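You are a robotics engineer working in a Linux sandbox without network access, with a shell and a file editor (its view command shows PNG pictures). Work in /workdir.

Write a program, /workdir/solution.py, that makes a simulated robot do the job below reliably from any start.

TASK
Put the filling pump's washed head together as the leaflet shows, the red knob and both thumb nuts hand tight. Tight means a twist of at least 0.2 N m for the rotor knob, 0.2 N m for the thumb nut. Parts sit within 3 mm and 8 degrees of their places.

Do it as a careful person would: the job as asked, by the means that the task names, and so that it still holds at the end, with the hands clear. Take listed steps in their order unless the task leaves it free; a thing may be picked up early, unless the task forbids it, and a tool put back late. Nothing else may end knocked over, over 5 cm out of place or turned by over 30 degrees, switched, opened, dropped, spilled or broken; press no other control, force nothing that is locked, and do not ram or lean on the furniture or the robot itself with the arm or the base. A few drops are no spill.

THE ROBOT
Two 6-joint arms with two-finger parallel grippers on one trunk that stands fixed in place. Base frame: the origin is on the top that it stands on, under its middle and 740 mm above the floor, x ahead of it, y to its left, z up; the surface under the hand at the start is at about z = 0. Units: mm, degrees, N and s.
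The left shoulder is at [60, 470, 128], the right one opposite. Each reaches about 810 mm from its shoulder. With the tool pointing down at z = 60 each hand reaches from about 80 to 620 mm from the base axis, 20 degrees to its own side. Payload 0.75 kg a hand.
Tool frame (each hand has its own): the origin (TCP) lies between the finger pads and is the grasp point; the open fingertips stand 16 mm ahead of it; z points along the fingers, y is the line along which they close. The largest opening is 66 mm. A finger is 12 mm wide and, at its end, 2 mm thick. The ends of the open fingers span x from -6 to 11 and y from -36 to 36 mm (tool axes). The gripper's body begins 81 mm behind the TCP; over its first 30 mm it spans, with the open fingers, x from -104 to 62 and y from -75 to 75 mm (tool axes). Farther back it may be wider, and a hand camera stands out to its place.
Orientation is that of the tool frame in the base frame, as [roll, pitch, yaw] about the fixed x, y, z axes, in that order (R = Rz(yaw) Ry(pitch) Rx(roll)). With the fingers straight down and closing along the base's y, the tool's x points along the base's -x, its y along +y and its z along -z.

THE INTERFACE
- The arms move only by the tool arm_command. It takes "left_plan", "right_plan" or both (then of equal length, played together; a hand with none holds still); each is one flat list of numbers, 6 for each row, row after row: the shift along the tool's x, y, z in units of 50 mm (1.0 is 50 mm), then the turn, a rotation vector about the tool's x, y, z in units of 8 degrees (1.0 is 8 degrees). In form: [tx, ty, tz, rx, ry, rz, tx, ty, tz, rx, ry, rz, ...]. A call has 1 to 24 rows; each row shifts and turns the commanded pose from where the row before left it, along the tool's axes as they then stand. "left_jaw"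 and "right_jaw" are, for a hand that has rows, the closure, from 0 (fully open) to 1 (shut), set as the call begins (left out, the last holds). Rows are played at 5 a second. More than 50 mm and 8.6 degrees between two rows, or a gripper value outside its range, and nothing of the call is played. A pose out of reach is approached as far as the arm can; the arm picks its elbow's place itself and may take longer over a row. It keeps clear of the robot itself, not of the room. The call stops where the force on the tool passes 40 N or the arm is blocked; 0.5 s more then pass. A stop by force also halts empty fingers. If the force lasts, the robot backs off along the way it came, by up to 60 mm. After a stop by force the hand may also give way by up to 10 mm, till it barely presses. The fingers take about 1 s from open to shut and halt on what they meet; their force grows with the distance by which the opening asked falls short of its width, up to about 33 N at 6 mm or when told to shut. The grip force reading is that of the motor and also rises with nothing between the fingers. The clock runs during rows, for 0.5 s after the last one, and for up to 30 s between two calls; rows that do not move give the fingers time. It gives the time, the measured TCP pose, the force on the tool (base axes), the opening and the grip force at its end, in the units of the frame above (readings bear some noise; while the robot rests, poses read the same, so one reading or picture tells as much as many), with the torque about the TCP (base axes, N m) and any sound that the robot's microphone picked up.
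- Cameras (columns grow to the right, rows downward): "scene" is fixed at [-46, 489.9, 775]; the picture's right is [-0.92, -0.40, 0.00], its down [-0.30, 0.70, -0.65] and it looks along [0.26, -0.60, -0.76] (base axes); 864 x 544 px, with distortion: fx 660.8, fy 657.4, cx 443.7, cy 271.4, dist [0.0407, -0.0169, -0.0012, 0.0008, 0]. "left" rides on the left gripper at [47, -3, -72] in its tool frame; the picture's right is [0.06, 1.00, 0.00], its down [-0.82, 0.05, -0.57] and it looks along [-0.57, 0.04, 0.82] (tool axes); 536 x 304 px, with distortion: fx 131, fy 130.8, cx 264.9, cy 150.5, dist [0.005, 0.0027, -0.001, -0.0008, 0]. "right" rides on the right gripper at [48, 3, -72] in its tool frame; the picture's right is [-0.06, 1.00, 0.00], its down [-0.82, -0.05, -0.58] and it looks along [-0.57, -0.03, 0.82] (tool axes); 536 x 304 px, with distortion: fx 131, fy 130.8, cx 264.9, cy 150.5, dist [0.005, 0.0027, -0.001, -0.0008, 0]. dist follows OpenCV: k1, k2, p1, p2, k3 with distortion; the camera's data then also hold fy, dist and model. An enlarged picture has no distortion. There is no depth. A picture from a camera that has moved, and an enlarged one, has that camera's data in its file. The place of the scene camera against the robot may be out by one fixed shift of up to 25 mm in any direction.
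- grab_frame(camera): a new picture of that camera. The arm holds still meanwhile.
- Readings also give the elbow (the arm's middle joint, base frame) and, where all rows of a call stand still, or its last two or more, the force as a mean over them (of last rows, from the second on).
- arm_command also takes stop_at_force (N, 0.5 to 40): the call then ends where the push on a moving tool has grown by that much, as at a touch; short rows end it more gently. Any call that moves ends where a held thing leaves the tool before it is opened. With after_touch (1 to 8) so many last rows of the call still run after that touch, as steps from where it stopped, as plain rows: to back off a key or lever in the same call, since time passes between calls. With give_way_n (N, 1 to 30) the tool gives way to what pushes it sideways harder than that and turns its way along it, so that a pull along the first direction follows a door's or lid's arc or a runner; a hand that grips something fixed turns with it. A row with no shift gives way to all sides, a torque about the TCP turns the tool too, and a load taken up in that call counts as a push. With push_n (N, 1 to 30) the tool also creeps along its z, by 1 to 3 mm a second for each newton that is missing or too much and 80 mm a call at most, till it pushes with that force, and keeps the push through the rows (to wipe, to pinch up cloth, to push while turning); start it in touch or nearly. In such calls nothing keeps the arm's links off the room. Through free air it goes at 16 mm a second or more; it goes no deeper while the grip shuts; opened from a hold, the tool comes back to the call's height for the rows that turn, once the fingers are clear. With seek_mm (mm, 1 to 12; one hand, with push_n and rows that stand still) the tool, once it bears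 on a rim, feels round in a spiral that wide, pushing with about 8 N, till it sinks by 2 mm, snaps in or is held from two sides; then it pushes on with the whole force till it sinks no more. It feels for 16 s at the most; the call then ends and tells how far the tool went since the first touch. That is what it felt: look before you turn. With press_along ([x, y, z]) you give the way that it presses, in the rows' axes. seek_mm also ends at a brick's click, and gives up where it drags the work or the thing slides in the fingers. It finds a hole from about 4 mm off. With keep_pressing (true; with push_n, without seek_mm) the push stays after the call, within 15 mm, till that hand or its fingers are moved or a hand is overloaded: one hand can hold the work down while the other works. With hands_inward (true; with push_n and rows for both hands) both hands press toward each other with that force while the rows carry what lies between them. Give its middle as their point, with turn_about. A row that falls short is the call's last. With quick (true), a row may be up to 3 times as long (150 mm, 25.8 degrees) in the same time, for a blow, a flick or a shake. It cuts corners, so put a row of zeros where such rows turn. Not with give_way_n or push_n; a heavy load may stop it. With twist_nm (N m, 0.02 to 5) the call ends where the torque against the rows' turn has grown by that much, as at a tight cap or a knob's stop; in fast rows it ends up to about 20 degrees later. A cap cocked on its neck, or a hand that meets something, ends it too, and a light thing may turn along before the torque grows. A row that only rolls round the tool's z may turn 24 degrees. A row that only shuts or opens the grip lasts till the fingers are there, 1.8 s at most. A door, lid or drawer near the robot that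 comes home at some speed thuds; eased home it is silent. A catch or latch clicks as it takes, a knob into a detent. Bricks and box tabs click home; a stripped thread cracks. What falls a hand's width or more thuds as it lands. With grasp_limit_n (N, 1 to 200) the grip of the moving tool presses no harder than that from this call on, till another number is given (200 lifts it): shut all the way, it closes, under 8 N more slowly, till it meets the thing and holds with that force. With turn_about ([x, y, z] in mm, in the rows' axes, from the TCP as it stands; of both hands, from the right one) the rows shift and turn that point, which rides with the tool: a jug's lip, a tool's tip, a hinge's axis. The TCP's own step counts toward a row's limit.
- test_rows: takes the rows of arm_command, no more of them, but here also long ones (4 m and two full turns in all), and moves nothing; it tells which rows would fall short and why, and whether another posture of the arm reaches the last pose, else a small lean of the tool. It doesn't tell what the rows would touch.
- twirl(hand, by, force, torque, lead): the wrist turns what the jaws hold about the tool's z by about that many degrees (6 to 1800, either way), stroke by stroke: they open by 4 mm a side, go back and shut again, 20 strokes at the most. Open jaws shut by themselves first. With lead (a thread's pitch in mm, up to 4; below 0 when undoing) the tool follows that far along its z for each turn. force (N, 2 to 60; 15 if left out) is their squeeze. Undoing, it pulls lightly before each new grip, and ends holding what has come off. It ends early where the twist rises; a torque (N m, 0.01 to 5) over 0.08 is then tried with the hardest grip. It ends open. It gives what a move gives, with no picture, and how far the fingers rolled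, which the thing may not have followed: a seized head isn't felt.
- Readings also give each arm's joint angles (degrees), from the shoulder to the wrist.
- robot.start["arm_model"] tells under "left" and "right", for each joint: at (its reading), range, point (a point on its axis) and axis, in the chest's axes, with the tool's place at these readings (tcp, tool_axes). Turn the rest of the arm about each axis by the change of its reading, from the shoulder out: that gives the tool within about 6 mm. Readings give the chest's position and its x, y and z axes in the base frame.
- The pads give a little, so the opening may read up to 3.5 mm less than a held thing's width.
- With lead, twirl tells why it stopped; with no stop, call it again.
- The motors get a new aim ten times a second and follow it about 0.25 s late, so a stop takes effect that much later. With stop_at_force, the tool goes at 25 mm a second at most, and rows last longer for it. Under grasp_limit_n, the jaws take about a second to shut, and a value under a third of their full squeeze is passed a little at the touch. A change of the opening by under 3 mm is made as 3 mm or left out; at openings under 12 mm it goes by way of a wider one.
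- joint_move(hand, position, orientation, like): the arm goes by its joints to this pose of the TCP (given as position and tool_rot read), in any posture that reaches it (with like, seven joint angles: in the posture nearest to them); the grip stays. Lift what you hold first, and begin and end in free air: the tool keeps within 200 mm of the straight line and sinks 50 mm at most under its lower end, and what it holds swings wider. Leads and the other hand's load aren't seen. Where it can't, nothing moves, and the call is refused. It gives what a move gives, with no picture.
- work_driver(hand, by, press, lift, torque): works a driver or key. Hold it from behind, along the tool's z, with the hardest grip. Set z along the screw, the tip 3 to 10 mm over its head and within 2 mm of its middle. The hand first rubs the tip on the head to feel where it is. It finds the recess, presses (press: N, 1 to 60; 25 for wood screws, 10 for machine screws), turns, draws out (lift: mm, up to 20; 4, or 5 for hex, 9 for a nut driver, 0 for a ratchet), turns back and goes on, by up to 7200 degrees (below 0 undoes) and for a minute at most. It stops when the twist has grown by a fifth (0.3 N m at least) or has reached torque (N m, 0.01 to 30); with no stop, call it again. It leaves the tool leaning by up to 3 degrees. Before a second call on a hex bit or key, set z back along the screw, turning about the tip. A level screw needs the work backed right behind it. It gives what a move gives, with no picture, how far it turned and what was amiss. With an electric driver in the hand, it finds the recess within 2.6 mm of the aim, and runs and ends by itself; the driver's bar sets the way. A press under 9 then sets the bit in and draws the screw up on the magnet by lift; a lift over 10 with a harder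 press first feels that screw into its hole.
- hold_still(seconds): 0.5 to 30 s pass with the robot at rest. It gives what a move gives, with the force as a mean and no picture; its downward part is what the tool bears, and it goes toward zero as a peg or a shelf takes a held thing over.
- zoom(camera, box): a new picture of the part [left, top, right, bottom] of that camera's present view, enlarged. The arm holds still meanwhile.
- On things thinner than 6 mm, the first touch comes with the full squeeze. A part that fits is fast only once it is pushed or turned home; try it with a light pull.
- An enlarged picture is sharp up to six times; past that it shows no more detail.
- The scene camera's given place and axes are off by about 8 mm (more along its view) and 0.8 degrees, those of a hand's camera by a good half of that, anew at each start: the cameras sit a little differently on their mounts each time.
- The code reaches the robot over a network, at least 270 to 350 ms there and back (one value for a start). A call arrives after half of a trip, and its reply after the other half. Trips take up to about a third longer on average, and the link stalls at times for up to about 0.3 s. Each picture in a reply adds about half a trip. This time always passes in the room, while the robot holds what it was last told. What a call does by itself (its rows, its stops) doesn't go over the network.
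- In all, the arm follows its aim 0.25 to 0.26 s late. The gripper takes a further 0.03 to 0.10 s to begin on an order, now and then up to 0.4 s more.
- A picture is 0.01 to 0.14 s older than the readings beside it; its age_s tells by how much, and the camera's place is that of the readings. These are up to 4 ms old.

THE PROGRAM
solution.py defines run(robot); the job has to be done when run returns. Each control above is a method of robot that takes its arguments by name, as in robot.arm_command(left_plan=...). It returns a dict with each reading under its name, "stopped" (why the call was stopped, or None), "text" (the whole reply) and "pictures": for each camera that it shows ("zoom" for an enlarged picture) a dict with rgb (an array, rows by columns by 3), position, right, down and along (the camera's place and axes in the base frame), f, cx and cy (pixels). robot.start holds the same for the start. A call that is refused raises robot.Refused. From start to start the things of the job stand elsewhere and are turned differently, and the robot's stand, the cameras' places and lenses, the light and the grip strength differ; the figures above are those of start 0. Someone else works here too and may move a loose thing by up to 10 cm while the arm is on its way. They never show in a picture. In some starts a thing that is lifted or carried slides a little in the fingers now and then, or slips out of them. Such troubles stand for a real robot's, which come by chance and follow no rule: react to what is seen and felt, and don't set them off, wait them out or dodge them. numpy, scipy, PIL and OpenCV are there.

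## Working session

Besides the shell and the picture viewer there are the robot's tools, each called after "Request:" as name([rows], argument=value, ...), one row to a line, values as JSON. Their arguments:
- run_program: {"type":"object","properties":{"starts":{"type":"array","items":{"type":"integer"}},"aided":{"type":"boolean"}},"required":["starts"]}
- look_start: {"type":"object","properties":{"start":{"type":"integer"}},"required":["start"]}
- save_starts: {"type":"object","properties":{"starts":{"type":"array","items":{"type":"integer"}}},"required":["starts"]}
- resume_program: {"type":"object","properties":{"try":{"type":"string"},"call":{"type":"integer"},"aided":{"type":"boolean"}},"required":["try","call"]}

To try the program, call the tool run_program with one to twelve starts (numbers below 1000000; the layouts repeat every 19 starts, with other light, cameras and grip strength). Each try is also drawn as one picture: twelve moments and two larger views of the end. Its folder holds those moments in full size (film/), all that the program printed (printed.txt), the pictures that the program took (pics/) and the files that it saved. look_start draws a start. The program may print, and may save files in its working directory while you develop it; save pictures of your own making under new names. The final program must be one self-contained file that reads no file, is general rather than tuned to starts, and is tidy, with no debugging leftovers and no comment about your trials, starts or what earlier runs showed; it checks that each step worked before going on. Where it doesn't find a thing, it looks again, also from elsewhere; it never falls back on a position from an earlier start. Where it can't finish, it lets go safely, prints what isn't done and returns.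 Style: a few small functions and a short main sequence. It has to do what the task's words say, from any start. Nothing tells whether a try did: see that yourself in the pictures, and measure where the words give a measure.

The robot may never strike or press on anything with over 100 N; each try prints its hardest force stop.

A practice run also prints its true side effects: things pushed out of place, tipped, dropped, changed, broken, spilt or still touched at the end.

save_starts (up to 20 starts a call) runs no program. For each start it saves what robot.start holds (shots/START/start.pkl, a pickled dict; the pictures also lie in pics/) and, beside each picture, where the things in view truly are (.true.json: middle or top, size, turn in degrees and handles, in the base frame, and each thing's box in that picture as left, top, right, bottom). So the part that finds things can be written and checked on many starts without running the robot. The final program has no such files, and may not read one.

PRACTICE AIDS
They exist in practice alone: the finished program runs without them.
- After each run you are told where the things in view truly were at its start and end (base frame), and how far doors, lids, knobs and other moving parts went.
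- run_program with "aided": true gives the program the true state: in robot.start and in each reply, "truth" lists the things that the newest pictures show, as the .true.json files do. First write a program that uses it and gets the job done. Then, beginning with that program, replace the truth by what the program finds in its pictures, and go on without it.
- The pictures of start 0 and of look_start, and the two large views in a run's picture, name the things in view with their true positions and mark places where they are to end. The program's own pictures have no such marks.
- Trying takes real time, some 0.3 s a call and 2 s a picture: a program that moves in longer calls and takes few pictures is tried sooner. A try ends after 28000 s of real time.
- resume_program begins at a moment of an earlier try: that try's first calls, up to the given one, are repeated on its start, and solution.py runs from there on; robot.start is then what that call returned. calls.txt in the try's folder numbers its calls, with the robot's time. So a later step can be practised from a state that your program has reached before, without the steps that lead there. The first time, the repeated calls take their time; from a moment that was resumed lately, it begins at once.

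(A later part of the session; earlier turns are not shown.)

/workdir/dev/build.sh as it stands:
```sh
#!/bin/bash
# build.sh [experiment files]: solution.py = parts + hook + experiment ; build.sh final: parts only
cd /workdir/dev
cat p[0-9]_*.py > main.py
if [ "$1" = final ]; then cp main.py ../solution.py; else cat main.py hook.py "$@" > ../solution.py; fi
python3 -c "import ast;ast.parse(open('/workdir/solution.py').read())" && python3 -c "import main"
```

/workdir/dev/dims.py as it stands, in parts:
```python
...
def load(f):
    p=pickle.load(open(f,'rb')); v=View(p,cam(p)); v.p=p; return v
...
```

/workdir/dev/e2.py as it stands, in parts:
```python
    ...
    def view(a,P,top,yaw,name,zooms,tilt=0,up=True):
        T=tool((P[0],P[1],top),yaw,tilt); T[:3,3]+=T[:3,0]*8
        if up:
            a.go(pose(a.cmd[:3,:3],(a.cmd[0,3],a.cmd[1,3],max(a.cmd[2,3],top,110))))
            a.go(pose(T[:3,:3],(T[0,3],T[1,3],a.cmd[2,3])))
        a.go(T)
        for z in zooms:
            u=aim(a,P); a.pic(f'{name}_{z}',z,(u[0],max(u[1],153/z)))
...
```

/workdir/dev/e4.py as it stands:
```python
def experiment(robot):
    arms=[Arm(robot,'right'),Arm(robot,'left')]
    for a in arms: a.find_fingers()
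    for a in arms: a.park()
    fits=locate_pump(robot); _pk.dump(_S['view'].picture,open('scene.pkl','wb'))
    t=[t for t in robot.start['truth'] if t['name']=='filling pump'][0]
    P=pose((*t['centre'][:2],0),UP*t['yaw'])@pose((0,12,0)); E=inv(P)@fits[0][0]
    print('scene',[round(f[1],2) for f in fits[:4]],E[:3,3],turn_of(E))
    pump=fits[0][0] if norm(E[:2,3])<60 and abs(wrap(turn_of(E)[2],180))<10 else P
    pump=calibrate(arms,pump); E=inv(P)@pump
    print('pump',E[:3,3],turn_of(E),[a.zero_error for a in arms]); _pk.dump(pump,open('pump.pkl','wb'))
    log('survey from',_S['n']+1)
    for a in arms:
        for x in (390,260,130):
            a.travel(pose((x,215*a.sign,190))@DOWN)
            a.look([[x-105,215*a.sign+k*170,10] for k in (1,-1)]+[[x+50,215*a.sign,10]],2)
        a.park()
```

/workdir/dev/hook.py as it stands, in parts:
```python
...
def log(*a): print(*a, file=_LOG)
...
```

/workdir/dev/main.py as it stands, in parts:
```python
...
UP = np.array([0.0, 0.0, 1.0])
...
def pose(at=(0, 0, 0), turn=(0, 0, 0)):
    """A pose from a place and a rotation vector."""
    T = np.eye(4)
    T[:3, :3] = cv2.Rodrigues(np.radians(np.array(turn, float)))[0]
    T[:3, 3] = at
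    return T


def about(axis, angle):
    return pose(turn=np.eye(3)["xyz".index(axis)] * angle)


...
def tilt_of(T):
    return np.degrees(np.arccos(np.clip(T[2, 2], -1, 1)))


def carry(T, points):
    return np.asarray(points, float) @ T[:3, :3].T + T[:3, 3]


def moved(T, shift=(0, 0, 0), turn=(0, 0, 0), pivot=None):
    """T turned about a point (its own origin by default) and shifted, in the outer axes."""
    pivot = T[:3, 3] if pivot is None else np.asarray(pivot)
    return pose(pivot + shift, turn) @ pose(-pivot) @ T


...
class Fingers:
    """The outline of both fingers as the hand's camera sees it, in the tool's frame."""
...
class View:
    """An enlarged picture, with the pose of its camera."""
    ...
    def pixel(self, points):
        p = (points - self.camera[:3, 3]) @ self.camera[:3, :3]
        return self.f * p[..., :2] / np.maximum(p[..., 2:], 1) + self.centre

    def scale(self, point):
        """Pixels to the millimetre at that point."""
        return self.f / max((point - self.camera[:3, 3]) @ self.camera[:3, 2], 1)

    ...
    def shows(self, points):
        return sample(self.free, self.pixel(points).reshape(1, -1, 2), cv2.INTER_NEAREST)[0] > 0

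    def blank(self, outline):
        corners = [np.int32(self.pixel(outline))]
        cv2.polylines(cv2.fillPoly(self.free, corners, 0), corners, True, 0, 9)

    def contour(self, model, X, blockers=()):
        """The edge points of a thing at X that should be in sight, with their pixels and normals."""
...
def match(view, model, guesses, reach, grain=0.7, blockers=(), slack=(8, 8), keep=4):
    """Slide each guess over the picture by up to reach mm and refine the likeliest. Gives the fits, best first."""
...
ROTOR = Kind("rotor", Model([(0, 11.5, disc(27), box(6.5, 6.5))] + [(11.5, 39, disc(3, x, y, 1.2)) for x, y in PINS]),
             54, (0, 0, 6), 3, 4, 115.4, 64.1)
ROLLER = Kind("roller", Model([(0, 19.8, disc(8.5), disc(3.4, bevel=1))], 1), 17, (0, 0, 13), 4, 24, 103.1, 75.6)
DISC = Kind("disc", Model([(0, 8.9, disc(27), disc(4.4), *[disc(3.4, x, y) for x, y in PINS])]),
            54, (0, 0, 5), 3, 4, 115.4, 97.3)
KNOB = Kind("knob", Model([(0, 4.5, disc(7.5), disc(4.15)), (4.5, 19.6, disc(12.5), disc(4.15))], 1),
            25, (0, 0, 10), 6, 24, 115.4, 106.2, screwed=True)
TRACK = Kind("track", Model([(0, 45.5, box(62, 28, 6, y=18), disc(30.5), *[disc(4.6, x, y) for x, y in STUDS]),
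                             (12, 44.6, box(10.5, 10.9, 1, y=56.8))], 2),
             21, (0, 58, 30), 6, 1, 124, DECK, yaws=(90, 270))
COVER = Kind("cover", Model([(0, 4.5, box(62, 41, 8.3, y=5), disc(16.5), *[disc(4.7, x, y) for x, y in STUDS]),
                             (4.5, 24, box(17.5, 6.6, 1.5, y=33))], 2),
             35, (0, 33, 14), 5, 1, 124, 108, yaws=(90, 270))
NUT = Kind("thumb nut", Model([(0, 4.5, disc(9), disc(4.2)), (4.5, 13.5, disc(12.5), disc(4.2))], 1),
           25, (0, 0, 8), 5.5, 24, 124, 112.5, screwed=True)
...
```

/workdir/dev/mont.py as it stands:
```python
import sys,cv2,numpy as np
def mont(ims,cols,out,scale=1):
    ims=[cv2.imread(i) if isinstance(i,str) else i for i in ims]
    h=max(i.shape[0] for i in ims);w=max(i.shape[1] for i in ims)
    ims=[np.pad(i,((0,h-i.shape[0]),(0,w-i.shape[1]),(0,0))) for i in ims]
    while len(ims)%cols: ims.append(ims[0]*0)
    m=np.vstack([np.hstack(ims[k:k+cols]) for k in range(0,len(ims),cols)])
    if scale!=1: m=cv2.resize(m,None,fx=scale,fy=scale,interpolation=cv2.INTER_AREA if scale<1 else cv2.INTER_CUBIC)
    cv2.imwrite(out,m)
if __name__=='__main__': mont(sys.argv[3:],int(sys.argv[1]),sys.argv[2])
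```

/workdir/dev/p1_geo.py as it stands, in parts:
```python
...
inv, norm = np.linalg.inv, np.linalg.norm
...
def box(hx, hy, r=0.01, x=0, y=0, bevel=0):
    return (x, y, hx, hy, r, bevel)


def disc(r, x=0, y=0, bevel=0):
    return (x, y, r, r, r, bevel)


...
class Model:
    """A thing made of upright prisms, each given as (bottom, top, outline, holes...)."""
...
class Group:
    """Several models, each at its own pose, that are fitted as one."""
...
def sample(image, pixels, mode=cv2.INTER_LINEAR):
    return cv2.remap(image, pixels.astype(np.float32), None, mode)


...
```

View /workdir/start0/pics/000_scene.png

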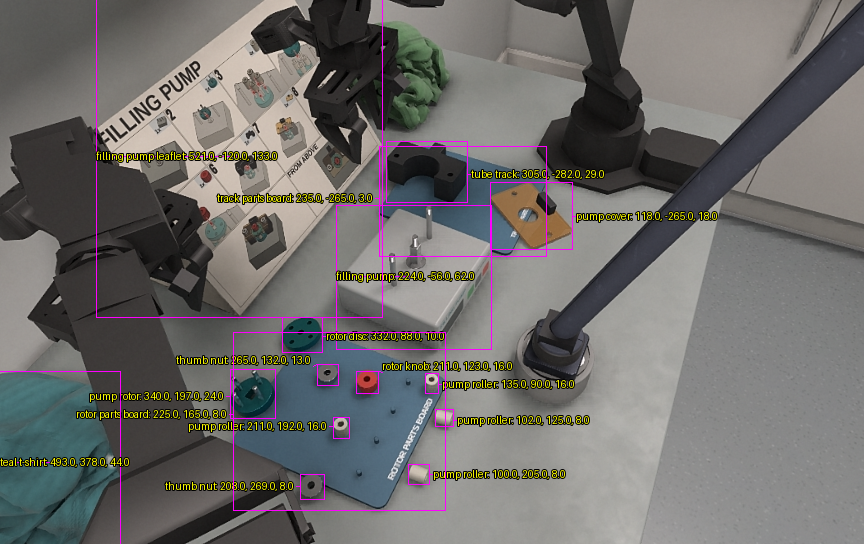

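```bash
cd /workdir; python3 -c "
import json
t=json.load(open('shots/0/pics/000_scene.true.json'))
for x in (t if isinstance(t,list) else t.get('things',t)): print(x)
"; ls runs; ls runs/007_start0; cat dev/dims.py
```

```text
{'name': 'filling pump', 'centre': [224.0, -56.0, 62.0], 'size': [170.0, 160.0, 124.0], 'yaw': -94.0, 'tilt': 0, 'foot_top_z': [0.0, 124.0], 'box': [336, 205, 491, 349]}
{'name': 'pump rotor', 'centre': [340.0, 197.0, 24.0], 'size': [54.0, 54.0, 39.0], 'yaw': 84.0, 'tilt': 10, 'foot_top_z': [0.0, 49.0], 'box': [230, 369, 275, 418]}
{'name': 'pump roller', 'centre': [100.0, 205.0, 8.0], 'size': [17.0, 17.0, 20.0], 'yaw': 92.0, 'tilt': 90, 'foot_top_z': [-3.0, 19.0], 'box': [408, 464, 429, 484]}
{'name': 'pump roller', 'centre': [211.0, 192.0, 16.0], 'size': [17.0, 17.0, 20.0], 'yaw': -113.0, 'tilt': 0, 'foot_top_z': [6.0, 26.0], 'box': [333, 417, 349, 438]}
{'name': 'pump roller', 'centre': [102.0, 125.0, 8.0], 'size': [17.0, 17.0, 20.0], 'yaw': 98.0, 'tilt': 90, 'foot_top_z': [-3.0, 19.0], 'box': [435, 409, 453, 426]}
{'name': 'pump roller', 'centre': [135.0, 90.0, 16.0], 'size': [17.0, 17.0, 20.0], 'yaw': -170.0, 'tilt': 0, 'foot_top_z': [6.0, 26.0], 'box': [425, 373, 438, 393]}
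{'name': 'rotor disc', 'centre': [332.0, 88.0, 10.0], 'size': [54.0, 53.0, 9.0], 'yaw': 81.0, 'tilt': 12, 'foot_top_z': [-1.0, 21.0], 'box': [282, 317, 322, 352]}
{'name': 'tube track', 'centre': [305.0, -282.0, 29.0], 'size': [124.0, 78.0, 46.0], 'yaw': 176.0, 'tilt': 0, 'foot_top_z': [6.0, 52.0], 'box': [386, 141, 467, 202]}
{'name': 'pump cover', 'centre': [118.0, -265.0, 18.0], 'size': [124.0, 82.0, 25.0], 'yaw': 144.0, 'tilt': 5, 'foot_top_z': [0.0, 37.0], 'box': [490, 182, 572, 249]}
{'name': 'rotor knob', 'centre': [211.0, 123.0, 16.0], 'size': [26.0, 26.0, 20.0], 'yaw': -180.0, 'tilt': 0, 'foot_top_z': [6.0, 26.0], 'box': [356, 371, 378, 393]}
{'name': 'thumb nut', 'centre': [208.0, 269.0, 8.0], 'size': [26.0, 26.0, 14.0], 'yaw': 119.0, 'tilt': 7, 'foot_top_z': [-1.0, 17.0], 'box': [300, 474, 324, 499]}
{'name': 'thumb nut', 'centre': [265.0, 132.0, 13.0], 'size': [26.0, 26.0, 14.0], 'yaw': 81.0, 'tilt': 0, 'foot_top_z': [6.0, 20.0], 'box': [317, 364, 338, 385]}
{'name': 'rotor parts board', 'centre': [225.0, 165.0, 8.0], 'size': [190.0, 210.0, 16.0], 'yaw': -90.0, 'tilt': 0, 'foot_top_z': [0.0, 16.0], 'box': [233, 332, 445, 510]}
{'name': 'filling pump leaflet', 'centre': [521.0, -120.0, 133.0], 'size': [420.0, 193.0, 265.0], 'yaw': -92.0, 'tilt': 0, 'foot_top_z': [0.0, 265.0], 'box': [96, -10, 382, 317]}
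{'name': 'teal t-shirt', 'centre': [493.0, 378.0, 44.0], 'corners': [[408.0, 479.0, 2.0], [430.0, 302.0, 61.0], [583.0, 307.0, 3.0], [557.0, 525.0, 7.0]], 'top_z': 144.0, 'own_corners': [[587.0, 386.0, 4.0], [482.0, 359.0, 2.0], [573.0, 507.0, 12.0], [562.0, 318.0, 1.0]], 'lies_open': 0.12, 'neck': [383.0, 410.0, 5.0], 'box': [-5, 371, 120, 552]}
{'name': 'track parts board', 'centre': [235.0, -265.0, 3.0], 'size': [190.0, 230.0, 6.0], 'yaw': -90.0, 'tilt': 0, 'foot_top_z': [0.0, 6.0], 'box': [379, 146, 546, 256]}
002_start0
003_start8
004_start18
004_start2
005_start14
005_start15
005_start18
005_start2
005_start4
005_start8
006_start14
006_start3
006_start9
007_start0
007_start1
007_start10
007_start11
007_start12
007_start17
007_start18
007_start2
007_start4
007_start5
007_start6
007_start8
calls.txt
film
film.png
log.txt
pics
printed.txt
pump.pkl
scene.pkl
solution.py
v001.jpg
v001.pkl
v002.jpg
v002.pkl
v003.jpg
v004.jpg
v004.pkl
v005.jpg
v005.pkl
v006.jpg
v006.pkl
v007.jpg
v007.pkl
v008.jpg
v008.pkl
v009.jpg
v009.pkl
v010.jpg
v010.pkl
v011.jpg
v011.pkl
v012.jpg
v012.pkl
v013.jpg
v013.pkl
v014.jpg
v014.pkl
v015.jpg
v015.pkl
v016.jpg
v016.pkl
v017.jpg
v017.pkl
import sys,pickle,glob,time; sys.path.insert(0,'/workdir/dev')
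import geo
from geo import *
from mont import mont
from scipy.optimize import least_squares
def cam(p):
    C=np.eye(4); C[:3,:3]=Rotation.from_matrix(np.array([p['right'],p['down'],p['along']]).T).as_matrix(); C[:3,3]=p['position']; return C
def load(f):
    p=pickle.load(open(f,'rb')); v=View(p,cam(p)); v.p=p; return v
def draw(v,model,X,bl=(),s=1,img=None):
    im=cv2.resize(v.rgb[:,:,::-1],None,fx=s,fy=s,interpolation=cv2.INTER_CUBIC) if img is None else img
    P,uv,n=v.contour(model,X,bl)
    for u in uv: cv2.circle(im,tuple((((u+.5)*s-.5)*16).astype(int).tolist()),12,(0,255,255),-1,cv2.LINE_AA,4)
    return im
PINS=[(1,0),(0,1),(-1,0),(0,-1)]
D={}
D['pump rotor']=(dict(h=12,H=39,pr=3,pc=19,sq=6.4,b=1),lambda d:[(0,d['h'],disc(27),box(d['sq'],d['sq']))]+[(d['h'],d['H'],disc(d['pr'],d['pc']*x,d['pc']*y,d['b'])) for x,y in PINS],['H'])
D['rotor disc']=(dict(h=9,c=4.5,pr=3.5,pc=19),lambda d:[(0,d['h'],disc(27),disc(d['c']),*[disc(d['pr'],d['pc']*x,d['pc']*y) for x,y in PINS])],[])
D['pump roller']=(dict(h=20,c=3.4,b=1),lambda d:[(0,d['h'],disc(8.5),disc(d['c'],bevel=d['b']))],[])
D['rotor knob']=(dict(R=12.5,h=5,hr=8,c=4.2,H=20),lambda d:[(0,d['h'],disc(d['hr']),disc(d['c'])),(d['h'],d['H'],disc(d['R']),disc(d['c']))],['R'])
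D['thumb nut']=(dict(R=12.5,h=5,hr=8,c=4.2,H=14),lambda d:[(0,d['h'],disc(d['hr']),disc(d['c'])),(d['h'],d['H'],disc(d['R']),disc(d['c']))],['R'])
D['tube track']=(dict(H=45.5,f=-10,bk=46,r=6,R=30.5,s=49,sy=6,sr=4.6,tw=10,tb=67.5,t0=10,t1=42,W=62),lambda d:[(0,d['H'],box(d['W'],(d['bk']-d['f'])/2,d['r'],0,(d['bk']+d['f'])/2),disc(d['R']),disc(d['sr'],d['s'],d['sy']),disc(d['sr'],-d['s'],d['sy'])),(d['t0'],d['t1'],box(d['tw'],(d['tb']-d['bk'])/2,1,0,(d['tb']+d['bk'])/2))],['W'])
D['pump cover']=(dict(H=4.5,f=-36,bk=46,r=8,R=16.5,s=49,sy=6,sr=4.8,tw=17.5,ta=26.5,tb=39.5,t1=24,W=62),lambda d:[(0,d['H'],box(d['W'],(d['bk']-d['f'])/2,d['r'],0,(d['bk']+d['f'])/2),disc(d['R']),disc(d['sr'],d['s'],d['sy']),disc(d['sr'],-d['s'],d['sy'])),(d['H'],d['t1'],box(d['tw'],(d['tb']-d['ta'])/2,1.5,0,(d['tb']+d['ta'])/2))],['W'])
D['filling pump']=(dict(z=60,fr=14,fz=62,sq=6,sz=97,tr=4,tz=115,s=49,sy=6,sr=4,H=124,b=1),lambda d:[(d['z'],d['fz'],disc(d['fr'])),(d['fz'],d['sz'],box(d['sq'],d['sq'])),(d['sz'],d['tz'],disc(d['tr'],bevel=d['b']))]+[(d['z'],d['H'],disc(d['sr'],k*d['s'],d['sy'],d['b'])) for k in (1,-1)],['H','s'])
OFF={'tube track':29,'pump cover':5,'filling pump':-12}
def guesses(t):
    n=t['name']; h=t['size'][2]
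    base=pose(t['centre'],(0,0,t['yaw']))@pose((0,-OFF.get(n,0),-h/2))
    if t['tilt']<2: return [base]
    if t['tilt']>80: return [pose(t['centre'],(0,0,a))@pose(turn=(90,0,0))@pose((0,0,-h/2)) for a in range(0,360,15)]
    return [moved(base,turn=t['tilt']*np.array([np.cos(a),np.sin(a),0]),about=np.array(t['centre'])) for a in np.arange(8)*np.pi/4]
def truth_of(s,name):
    import json
    return [t for t in json.load(open(f'/workdir/shots/{s}/pics/000_scene.true.json'))['things'] if t['name']==name]
def gather(name,model):
    k=name.split()[1]; out=[]
    for f in sorted(glob.glob(f'/workdir/runs/005_*/{k}*.pkl')+glob.glob(f'/workdir/runs/00[45]_*/s_{k}.pkl')):
        if '005_start18' in f and k in('nut','roller','knob'): continue
        s=int(f.split('start')[1].split('/')[0]); v=load(f); ts=truth_of(s,name)
        b=f.split('/')[-1]; t=ts[1] if b.startswith(k+'1_') else ts[0]
        if not b.startswith('s_'): v.free&=(cv2.erode((v.rgb.max(2)>55).astype(np.uint8),np.ones((7,7)))|(cv2.morphologyEx((v.rgb.max(2)<55).astype(np.uint8),cv2.MORPH_OPEN,np.ones((45,45)))==0).astype(np.uint8)) if k not in('track','cover') else 1
        X,sc=match(v,model,guesses(t),25,grain=0.7 if k not in('track','cover','pump') else 1.0)[0]
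        out.append([v,X,sc,f,t])
    return out
def fitdims(name,rounds=3):
    d,mk,fixed=D[name]; d=dict(d); keys=[k for k in d if k not in fixed]
    obs=gather(name,Model(mk(d)))
    for it in range(rounds):
        counts=[]
        geo.COUNT=lambda n:(counts.append(n),n)[1]; m=Model(mk(d))
        def frozen(dd):
            c=iter(counts); geo.COUNT=lambda n:next(c); return Model(mk(dd))
        ms=[frozen({**d,k:d[k]+0.002}) for k in keys]; geo.COUNT=lambda n:n
        Hs=np.eye(len(keys))*0.5; g=np.zeros(len(keys))
        for o in obs:
            v=o[0]; o[1],o[2]=refine(v,m,o[1],slack=(20,20),reach=(6,4,3))
        cut=np.median([o[2] for o in obs])*0.75
        for v,X,sc,f,t in obs:
            if sc<cut: continue
            P,uv,n=v.contour(m,X); idx=v.index; eye=carry(inv(X),v.camera[:3,3])
            at,w=peaks(v.profiles(uv,n,9)); sg=[4,3,2,1.5,1.2,1][min(it,5)]; w=w*np.exp(-.5*(at/sg)**2); b=w.argmax(1); r=at[np.arange(len(b)),b]; w=w.max(1)
            Jx=np.stack([((v.pixel(carry(moved(X,e[:3],e[3:]),P))-uv)*n).sum(1)/.01 for e in np.eye(6)*.01],1)
            Jd=np.stack([((v.pixel(carry(X,mm.edges(eye)[idx,:3]))-uv)*n).sum(1)/.002 if len(mm.rims)==len(m.rims) else 0*r for mm in ms],1)
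            Jd=np.where(np.abs(Jd)>60,0,Jd)
            A=(Jx.T*w)@Jx+np.eye(6)*.01; B=(Jx.T*w)@Jd
            Hs+=(Jd.T*w)@Jd-B.T@np.linalg.solve(A,B); g+=(Jd.T*w)@r-B.T@np.linalg.solve(A,(Jx.T*w)@r)
        st=np.linalg.solve(Hs,g)
        for k,x in zip(keys,st): d[k]+=x
    print(name,{k:round(float(x),2) for k,x in d.items()},'scores',np.round([o[2] for o in obs],2).tolist())
    return d,obs,Model(mk(d))
if __name__=='__main__':
    name=[n for n in D if n.endswith(sys.argv[1])][0]
    d,obs,m=fitdims(name,8)
    sel=obs[:2]+obs[2::max(1,len(obs)//7)][:7]
    ims=[draw(o[0],m,o[1]) for o in sel]
    mont([cv2.resize(i,(536,337),interpolation=cv2.INTER_AREA) if i.shape[0]>400 else i for i in ims],3,f'/tmp/d_{sys.argv[1]}.png')
    pickle.dump([(o[3],o[1],o[2],o[4]) for o in obs],open(f'/tmp/obs_{sys.argv[1]}.pkl','wb'))
```

```bash
cd /workdir/dev; cat > off.py <<'EOF'
import sys,pickle,glob,time,json; sys.path.insert(0,'/workdir/dev')
from main import *
import main
from mont import mont
np.set_printoptions(suppress=True, linewidth=220, precision=1)
NAMES={'pump rotor':ROTOR,'pump roller':ROLLER,'rotor disc':DISC,'rotor knob':KNOB,'tube track':TRACK,'pump cover':COVER,'thumb nut':NUT}
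def load(f):
    d=pickle.load(open(f,'rb')); p=dict(d['picture']); p['rgb']=cv2.imdecode(p['rgb'],-1)
    v=View(p,d['camera']); v.d=d
    for o in Fingers(d['gap']).outlines: v.blank(carry(d['tool'],o))
    return v
def truth(s): return json.load(open(f'/workdir/shots/{s%19}/pics/000_scene.true.json'))['things']
def draw(v,items,s=1):
    im=cv2.resize(v.rgb[:,:,::-1],None,fx=s,fy=s,interpolation=cv2.INTER_CUBIC)
    for model,X in items:
        for u in v.contour(model,X)[1]: cv2.circle(im,tuple((((u+.5)*s-.5)*16).astype(int).tolist()),9,(0,255,255),-1,cv2.LINE_AA,4)
    return im
def tguesses(t):
    k=NAMES[t['name']]; c=np.array(t['centre']); base=pose(c,UP*t['yaw'])@pose(-k.model.middle)
    if t['tilt']<2: return [base]
    if t['tilt']>80: return [pose(c,UP*a)@about('x',90)@pose(-k.model.middle) for a in range(0,360,15)]
    return [moved(base,turn=t['tilt']*np.array([np.cos(a),np.sin(a),0]),pivot=c) for a in np.arange(12)*np.pi/6]
EOF
cat > t1.py <<'EOF'
from off import *
res={}
for s in (0,1,2,4,5,6,8,10,11,12,17,18):
    vs=[load(f) for f in sorted(glob.glob(f'/workdir/runs/007_start{s}/v*.pkl'))[-6:]]
    errs=[]
    for t in truth(s):
        if t['name'] not in NAMES: continue
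        k=NAMES[t['name']]; g=tguesses(t); got=[]
        for v in vs:
            if v.shows(carry(g[0],k.model.points)).mean()>0.9:
                X,sc=match(v,k.model,g,18,grain=1.0)[0]
                P=carry(X,k.model.points); m=np.zeros(v.free.shape,np.uint8); cv2.fillConvexPoly(m,cv2.convexHull(np.int32(v.pixel(P))),1); m=cv2.erode(m,np.ones((3,3)))
                col=np.median(v.rgb[m>0],0); got.append(sc)
                res.setdefault(k.name,[]).append((s,sc,*(carry(X,k.model.middle)-t['centre']),*col,t['tilt'],tilt_of(X),v.scale(np.array(t['centre']))))
                errs.append(carry(X,k.model.middle)-t['centre'])
        if not got or max(got)<.55: print(s,k.name,t['centre'],t['tilt'],np.round(got,2))
    print(s,'median err',np.median(errs,0),'sd',np.std(errs,0))
for k,r in res.items():
    r=np.array(r); c=np.log(r[:,5:8]+30)
    print(k,len(r),'score',np.round(np.percentile(r[:,1],[0,10,50]),2),'err',np.median(r[:,2:5],0),'rgb',np.percentile(r[:,5:8],[2,50,98],axis=0).round().tolist(),'R-G',np.round(np.percentile(c[:,0]-c[:,1],[0,50,100]),2).tolist(),'B-G',np.round(np.percentile(c[:,2]-c[:,1],[0,50,100]),2).tolist(),'px/mm',np.median(r[:,-1]).round(2))
EOF
time python3 t1.py
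```

```text
0 track [305.0, -282.0, 29.0] 0 []
0 median err [-0.8 -1.1 -0. ] sd [1.3 1.6 4.2]
1 cover [190.0, -138.0, 19.0] 0 []
1 median err [-0.2  0.7 -2.6] sd [1.4 2.  3.7]
2 median err [ 1.1  2.1 -1.4] sd [2.5 1.4 2.9]
4 track [304.0, -281.0, 29.0] 0 []
4 median err [-5.8 -1.6 -1.1] sd [1.8 1.4 4.7]
5 median err [-2.  -1.4 -1.6] sd [1.2 1.  4.5]
6 track [292.0, -166.0, 29.0] 0 []
6 median err [ 0.6 -0.9 -1.5] sd [1.2 1.5 4.6]
8 median err [ 2.5 -0.5 -0.5] sd [1.6 1.1 4.5]
10 median err [-4.2  0.6 -1.8] sd [1.6 1.7 4.6]
11 median err [-2.7 -1.2 -1.2] sd [1.2 1.3 4.1]
12 median err [ 1.1 -2.  -0.9] sd [1.3 1.3 3.5]
17 median err [ 1.6 -3.5 -0.2] sd [1.6 1.1 4.2]
18 median err [-9.7 -1.3  1.3] sd [2.2 1.1 3.6]
rotor 17 score [0.6 0.6 0.7] err [-0.3 -1.  -1.2] rgb [[27.0, 78.0, 76.0], [37.0, 101.0, 105.0], [61.0, 164.0, 161.0]] R-G [-0.79, -0.69, -0.6] B-G [-0.04, 0.01, 0.06] px/mm 1.19
roller 66 score [0.6 0.7 0.7] err [-0.7 -1.1 -2.7] rgb [[96.0, 89.0, 77.0], [183.0, 171.0, 156.0], [239.0, 228.0, 218.0]] R-G [-0.03, 0.04, 0.11] B-G [-0.13, -0.08, -0.02] px/mm 1.21
disc 12 score [0.7 0.7 0.8] err [-0.  -1.3 -1.5] rgb [[32.0, 96.0, 96.0], [41.0, 120.0, 123.0], [63.0, 166.0, 162.0]] R-G [-0.84, -0.74, -0.69] B-G [-0.03, 0.0, 0.06] px/mm 1.19
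cover 11 score [0.7 0.8 0.8] err [-0.9 -1.2 -0.8] rgb [[133.0, 109.0, 71.0], [141.0, 119.0, 82.0], [189.0, 146.0, 95.0]] R-G [0.12, 0.17, 0.22] B-G [-0.4, -0.3, -0.25] px/mm 1.16
knob 17 score [0.7 0.7 0.8] err [-2.  -1.2  8.2] rgb [[146.0, 50.0, 41.0], [182.0, 69.0, 58.0], [229.0, 102.0, 95.0]] R-G [0.62, 0.76, 0.88] B-G [-0.13, -0.09, -0.02] px/mm 1.23
thumb nut 36 score [0.5 0.7 0.7] err [-0.4 -0.4  4.4] rgb [[88.0, 86.0, 80.0], [154.0, 156.0, 148.0], [255.0, 255.0, 255.0]] R-G [-0.04, 0.02, 0.09] B-G [-0.08, -0.04, 0.02] px/mm 1.23
track 9 score [0.8 0.8 0.8] err [-0.5  1.3 -1.4] rgb [[48.0, 48.0, 45.0], [53.0, 57.0, 57.0], [65.0, 67.0, 69.0]] R-G [-0.05, -0.02, 0.03] B-G [-0.05, -0.01, 0.03] px/mm 1.16
real	0m5.355s
user	0m5.148s
sys	0m0.175s
```

```bash
cd /workdir/dev; ls ../runs/005_start2 ../runs/005_start15 | grep -E "knob|nut" | tr '\n' ' '; python3 - <<'EOF'
import sys,glob,pickle,cv2,numpy as np
sys.path.insert(0,'.')
from mont import mont
fs=sorted(glob.glob('/workdir/runs/005_start2/knob*.pkl'))[:2]+sorted(glob.glob('/workdir/runs/005_start4/knob*.pkl'))[:1]+sorted(glob.glob('/workdir/runs/005_start15/nut*.pkl'))[:2]+sorted(glob.glob('/workdir/runs/005_start4/nut*.pkl'))[:1]
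ims=[]
for f in fs:
    p=pickle.load(open(f,'rb')); im=p['rgb'][:,:,::-1]; h,w=im.shape[:2]; ims.append(np.ascontiguousarray(im[:,w//2-170:w//2+170]))
mont(ims,3,'/tmp/a.png')
EOF
```

```text
knob0_5.pkl knob0_5.png knobt_5.pkl knobt_5.png nut0_5.pkl nut0_5.png nut1_5.pkl nut1_5.png nutt_5.pkl nutt_5.png knob0_5.pkl knob0_5.png knobt_5.pkl knobt_5.png nut0_5.pkl nut0_5.png nut1_5.pkl nut1_5.png nutt_5.pkl nutt_5.png 
```

View /tmp/a.png

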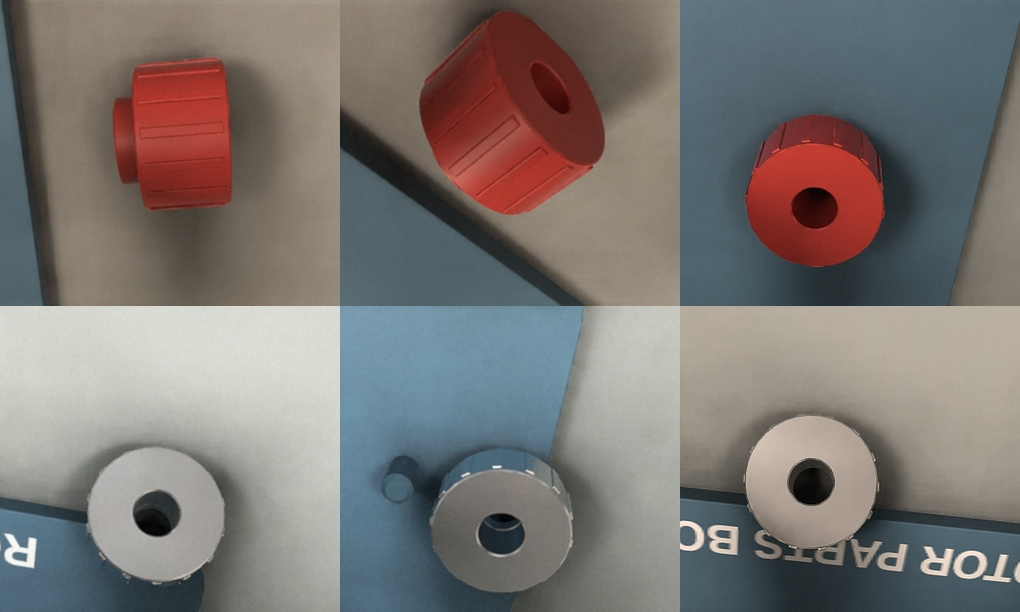

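```bash
cd /workdir/dev; python3 - <<'EOF'
from off import *
from scipy.optimize import least_squares
# peg layout on the rotor board, from top views made of the survey pictures
ims=[]
for s in (0,2,5,8,11,17):
    vs=[load(f) for f in sorted(glob.glob(f'/workdir/runs/007_start{s}/v*.pkl'))[-3:]]
    t=[t for t in truth(s) if t['name']=='rotor parts board'][0]; B=pose((*t['centre'][:2],0),UP*t['yaw'])
    g=np.stack(np.meshgrid(np.arange(-110,110,.66),np.arange(120,-120,-.66)),-1); P=carry(B,np.dstack([g,np.full(g.shape[:2],6.)]))
    out=np.zeros((*g.shape[:2],3),np.uint8); best=np.full(g.shape[:2],1e9)
    for v in vs:
        uv=v.pixel(P); ok=sample(v.free,uv,0)>0; d=norm(P-v.camera[:3,3],axis=2); m=ok&(d<best); out[m]=sample(v.rgb,uv)[m]; best[m]=d[m]
    out=np.ascontiguousarray(out[:,:,::-1])
    for x in (-67.5,-22.5,22.5,67.5): cv2.circle(out,(int((x+110)/.66),int((120+60)/.66)),9,(0,255,255),1)
    cv2.rectangle(out,(int(15/.66),int(15/.66)),(int(205/.66),int(225/.66)),(0,255,255),1)
    ims.append(out); print(s,t['centre'],t['yaw'])
mont(ims,3,'/tmp/a.png')
EOF
```

```text
0 [225.0, 165.0, 8.0] -90.0
2 [225.0, 165.0, 8.0] -90.0
5 [225.0, 165.0, 8.0] -90.0
8 [325.0, 215.0, 8.0] -90.0
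11 [225.0, 165.0, 8.0] -90.0
17 [325.0, 165.0, 8.0] -90.0
```

View /tmp/a.png

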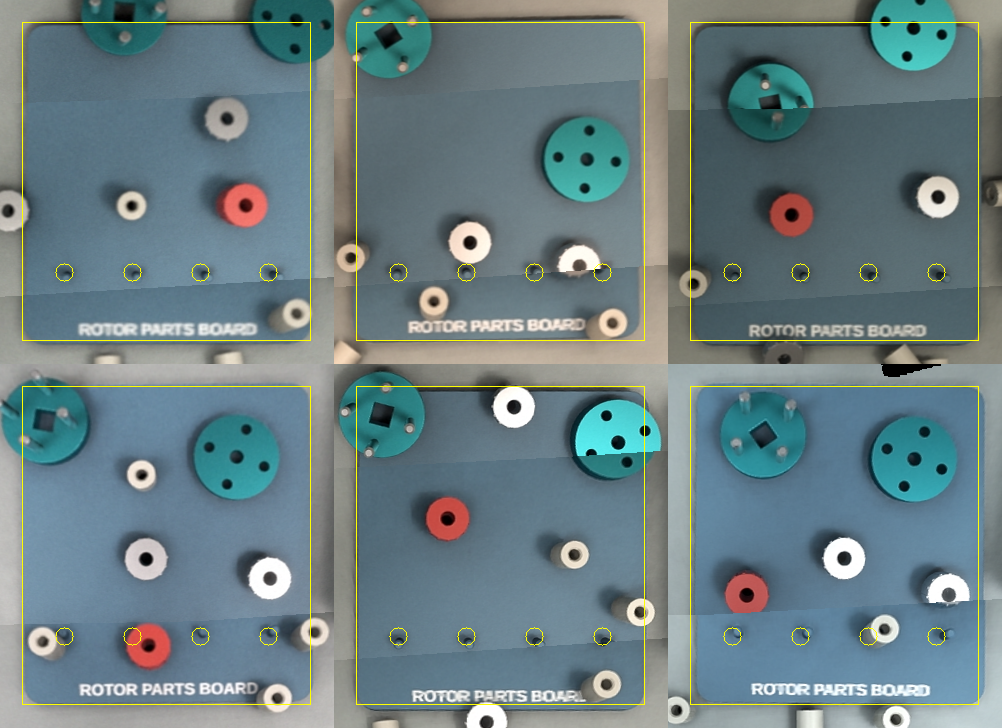

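```bash
cd /workdir/dev; cat > p3_parts.py <<'EOF'
# ---------------------------------------------------------------- the things

@dataclass(eq=False)
class Kind:
    name: str
    model: Model
    tint: tuple         # log of red and of blue over green
    rests: list         # the turns in which it may lie about
    width: float        # between the fingers
    hold: tuple         # the point of it that is gripped
    depth: float        # how far the fingertips reach past that point
    grips: tuple        # the turns of the hand about it in which it can be gripped
    fits: tuple         # the turns in which it fits
    entry: float        # height of its underside where it meets its guides
    seat: float         # and where it is home
    screwed: bool = False


@dataclass(eq=False)
class Thing:
    kind: Kind
    pose: np.ndarray

    @property
    def solid(self):
        return self.kind.model, self.pose

    @property
    def middle(self):
        return carry(self.pose, self.kind.model.middle)


def rests(yaws, tilts=(0,)):
    return [about("z", yaw) @ about("x", tilt) for tilt in tilts for yaw in yaws]


PINS = [(18.5, 0), (0, 18.5), (-18.5, 0), (0, -18.5)]
STUDS = [(50, 6), (-50, 6)]
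DECK = 62.5  # height of the pump's top; the pump's frame lies under its shaft, with y to its back
ANY, QUARTERS = tuple(range(0, 360, 15)), (0, 90, 180, 270)
TEAL, GREY = (-0.72, 0), (0.03, -0.05)

BODY = Model([(0, DECK - 1, box(84, 79, 5))], 6)
POSTS = Model([(DECK, 64.1, disc(13.6)), (64.1, 97.3, box(5.7, 5.7)), (97.3, 115.4, disc(3.95, bevel=1))]
              + [(DECK, 124, disc(4, x, y, 1)) for x, y in STUDS])
PUMP = Group([(BODY, pose()), (Model(POSTS.solids, 3), pose())])
BOARD = Model([(0, 6, box(105, 95, 8))] + [(6, 16, disc(3, -60, y)) for y in (-67.5, -22.5, 22.5, 67.5)], 5)

ROTOR = Kind(
    "rotor", Model([(0, 11.5, disc(27), box(6.5, 6.5))] + [(11.5, 39, disc(3, x, y, 1.2)) for x, y in PINS]),
    TEAL, rests(ANY[:6]), 54, (0, 0, 6), 3, ANY, QUARTERS, 115.4, 64.1)
ROLLER = Kind(
    "roller", Model([(0, 19.8, disc(8.5), disc(3.4, bevel=1))], 1),
    GREY, rests([0]) + rests(ANY[:12], [90]), 17, (0, 0, 10), 4, ANY, ANY, 103.1, 75.6)
DISC = Kind(
    "disc", Model([(0, 8.9, disc(27), disc(4.4), *[disc(3.4, x, y) for x, y in PINS])]),
    TEAL, rests(ANY[:6]), 54, (0, 0, 5), 3, ANY, QUARTERS, 115.4, 97.3)
KNOB = Kind(
    "knob", Model([(0, 5, disc(7.8), disc(4.3)), (5, 20, disc(13), disc(4.3))], 1),
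    (0.75, -0.08), rests([0]) + rests(ANY, [90]), 26, (0, 0, 11), 5, ANY, ANY, 115.4, 106.2, screwed=True)
TRACK = Kind(
    "track", Model([(0, 45.5, box(62, 28, 6, y=18), disc(30.5), *[disc(4.6, x, y) for x, y in STUDS]),
                    (12, 44.6, box(10.5, 10.9, 1, y=56.8))], 2),
    GREY, rests(range(0, 360, 8)), 21, (0, 58, 30), 6, (90, 270), (0,), 124, DECK)
COVER = Kind(
    "cover", Model([(0, 4.5, box(62, 41, 8.3, y=5), disc(16.5), *[disc(4.7, x, y) for x, y in STUDS]),
                    (4.5, 24, box(17.5, 6.6, 1.5, y=33))], 2),
    (0.2, -0.33), rests(range(0, 360, 8)), 35, (0, 33, 14), 5, (90, 270), (0,), 124, 108)
NUT = Kind(
    "thumb nut", Model([(0, 5, disc(9), disc(4.3)), (5, 14, disc(12.8), disc(4.3))], 1),
    GREY, rests([0]) + rests(ANY[::3], [22, 44]), 25.6, (0, 0, 9), 5.5, ANY, ANY, 124, 112.5, screwed=True)
KINDS = [ROTOR, ROLLER, DISC, KNOB, TRACK, COVER, NUT]


EOF
cat > p5_search.py <<'EOF'
# ---------------------------------------------------------------- finding the parts

def tinted(view, kind):
    """Which pixels have the colour of that kind of part."""
    return norm(view.tone[..., [0, 2]] - view.tone[..., 1:2] - kind.tint, axis=2) < 0.22


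def share_tinted(view, mask, thing):
    """How much of the middle of a thing's picture has its colour."""
    patch = np.zeros(mask.shape, np.uint8)
    cv2.fillConvexPoly(patch, cv2.convexHull(np.int32(view.pixel(carry(thing.pose, thing.kind.model.points)))), 1)
    return mask[patch > 0].sum() / (patch.sum() + 1)


def lowest(model, X):
    return carry(X, model.points)[:, 2].min()


def search(view, kind, spots, reach):
    """All parts of a kind that rest within reach mm of these spots, each with how well it fits."""
    model, mask, found = kind.model, tinted(view, kind), []
    turns = [moved(T, -np.r_[carry(T, model.middle)[:2], lowest(model, T)]) for T in kind.rests]
    for spot in spots:
        (u, v), r = view.pixel(spot).astype(int), int(view.scale(spot) * (reach + model.radius))
        if not view.shows(spot)[0] or mask[max(v - r, 0):v + r, max(u - r, 0):u + r].sum() < 100:
            continue
        for X, score in match(view, model, [moved(T, spot) for T in turns], reach, 0.9, slack=(5, 15), keep=8):
            thing, shown = Thing(kind, X), view.shows(carry(X, model.points)).mean()
            if abs(lowest(model, X) - spot[2]) < 12 and shown > 0.6 and share_tinted(view, mask, thing) > 0.3:
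                found.append((score * (0.8 + 0.2 * shown), thing))
    return found


def sift(found, least=0.5):
    """The best of the finds that don't stand in one another."""
    things = []
    for score, thing in sorted(found, key=lambda f: -f[0]):
        if score > least and all(norm(thing.middle - other.middle) > 0.65 * max(
                thing.kind.model.radius, other.kind.model.radius) + 6 for other in things):
            things.append(thing)
    return things


EOF
./build.sh e4.py; cat > t2.py <<'EOF'
from off import *
GRID=np.array([(x,y,3) for x in range(30,480,70) for y in range(-420,421,70)],float)
for s in map(int,sys.argv[1:]):
    vs=[load(f) for f in sorted(glob.glob(f'/workdir/runs/007_start{s}/v*.pkl'))[-6:]]
    t0=time.time(); found=[f for v in vs for k in KINDS for f in search(v,k,GRID,40)]
    sc={id(t):a for a,t in found}; things=sift(found,0.4); T=[t for t in truth(s) if t['name'] in NAMES]; good=[];bad=[]
    for th in things:
        m=[t for t in T if NAMES[t['name']] is th.kind and norm(th.middle-t['centre'])<18]
        if m: T.remove(m[0]); good.append(sc[id(th)]); d=abs(min(tilt_of(th.pose),180-tilt_of(th.pose))-m[0]['tilt']); 
        if not m or d>10: bad.append((th.kind.name,round(sc[id(th)],2),th.middle.round(),round(tilt_of(th.pose)),m[0]['tilt'] if m else None))
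    print(s,round(time.time()-t0),'s min good',round(min(good),2),'missed',[(t['name'],t['centre'],t['tilt']) for t in T]); 
    for b in bad[:6]: print('   ',*b)
EOF
export OMP_NUM_THREADS=1 OPENBLAS_NUM_THREADS=1; python3 t2.py 0 1 2 4 5 6 > /tmp/o1 & python3 t2.py 8 10 11 12 17 18 > /tmp/o2; wait; cat /tmp/o1 /tmp/o2
```

```text
0 33 s min good 0.68 missed [('pump rotor', [340.0, 197.0, 24.0], 10)]
    thumb nut 0.76 [206. 270.   7.] 20 7
    thumb nut 0.74 [266. 127.  12.] 30 0
    roller 0.7 [ 490. -181.   12.] 95 None
    roller 0.69 [ 490. -234.   11.] 89 None
    roller 0.68 [460.  -8.  13.] 76 None
    roller 0.68 [443. -21.  11.] 78 None
1 33 s min good 0.72 missed []
    thumb nut 0.88 [217. 267.  13.] 16 0
    thumb nut 0.79 [126. 325.   3.] 23 0
    roller 0.69 [ 473. -169.    9.] 95 None
    roller 0.65 [ 129. -118.   13.] 81 None
    roller 0.62 [ 288. -109.   11.] 76 None
    roller 0.61 [405.  28.  13.] 81 None
2 39 s min good 0.65 missed []
    thumb nut 0.89 [186. 186.  15.] 12 0
    roller 0.76 [434. 144.   6.] 82 None
    thumb nut 0.74 [177. 117.   6.] 25 0
    roller 0.74 [144. 210.  14.] 12 0
    roller 0.65 [ 461. -177.   10.] 96 None
    roller 0.64 [ 293. -314.   11.] 75 None
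4 36 s min good 0.69 missed []
    roller 0.74 [232. -16.  14.] 91 None
    roller 0.72 [446. 111.  12.] 101 None
    roller 0.67 [428. 188.  13.] 87 None
    roller 0.65 [ 421. -209.   11.] 74 None
    roller 0.64 [ 429. -130.   11.] 100 None
    roller 0.62 [477. 202.  11.] 92 None
5 39 s min good 0.66 missed []
    thumb nut 0.77 [215.  97.   7.] 28 0
    roller 0.69 [ 494. -216.   11.] 92 None
    roller 0.66 [414. -23.  11.] 83 None
    roller 0.66 [ 340. -220.   12.] 90 None
    roller 0.65 [447.  22.  12.] 89 None
    roller 0.64 [426. 372.  11.] 68 None
6 36 s min good 0.7 missed []
    thumb nut 0.91 [193. 141.  12.] 17 0
    thumb nut 0.89 [168. 267.  12.] 17 0
    roller 0.81 [128. 249.  12.] 13 0
    roller 0.72 [436.  34.  15.] 107 None
    roller 0.68 [ 451. -215.   11.] 92 None
    roller 0.68 [ 400. -211.   10.] 79 None
8 33 s min good 0.7 missed []
    thumb nut 0.87 [305. 149.  13.] 19 0
    knob 0.72 [257. 227.  17.] 13 0
    thumb nut 0.67 [351. -71.   9.] 57 None
    thumb nut 0.67 [221. 247.  15.] 58 None
    thumb nut 0.66 [284. -44.  15.] 52 None
    thumb nut 0.66 [223. 179.  12.] 58 None
10 31 s min good 0.63 missed []
    thumb nut 0.9 [165. 187.  12.] 13 0
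    thumb nut 0.88 [247. 167.  13.] 16 0
    knob 0.85 [264. 226.  16.] 14 0
    roller 0.65 [ 465. -174.   11.] 95 None
    roller 0.64 [203. -15.  11.] 68 None
    roller 0.64 [345. -27.  12.] 86 None
11 34 s min good 0.76 missed []
    thumb nut 0.91 [318. 158.  13.] 16 0
    roller 0.75 [428.  96.  12.] 104 None
    roller 0.65 [463. 174.  14.] 84 None
    roller 0.64 [ 408. -143.   13.] 99 None
    thumb nut 0.63 [453.  47.  13.] 16 None
    roller 0.63 [ 426. -138.   11.] 99 None
12 34 s min good 0.7 missed []
    thumb nut 0.79 [220.  95.   8.] 27 0
    roller 0.72 [440.  49.  16.] 107 None
    roller 0.7 [ 495. -140.   10.] 98 None
    roller 0.66 [ 450. -196.   10.] 88 None
    roller 0.65 [ 406. -196.   10.] 78 None
    roller 0.64 [ 114. -217.   11.] 90 None
17 35 s min good 0.67 missed []
    thumb nut 0.92 [318. 161.  13.] 15 0
    knob 0.85 [302. 222.  13.] 20 0
    roller 0.76 [ 464. -283.   12.] 91 None
    roller 0.66 [437.  20.  12.] 90 None
    roller 0.64 [334.  36.  11.] 90 None
    roller 0.64 [ 484. -250.   11.] 81 None
18 36 s min good 0.61 missed []
    thumb nut 0.81 [174. 147.  14.] 20 0
    thumb nut 0.7 [ 342. -252.   13.] 63 None
    roller 0.7 [243.  68.  13.] 90 None
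    roller 0.69 [439. 143.  15.] 99 None
    roller 0.69 [ 350. -223.   12.] 89 None
    roller 0.65 [ 350. -178.   12.] 96 None
```

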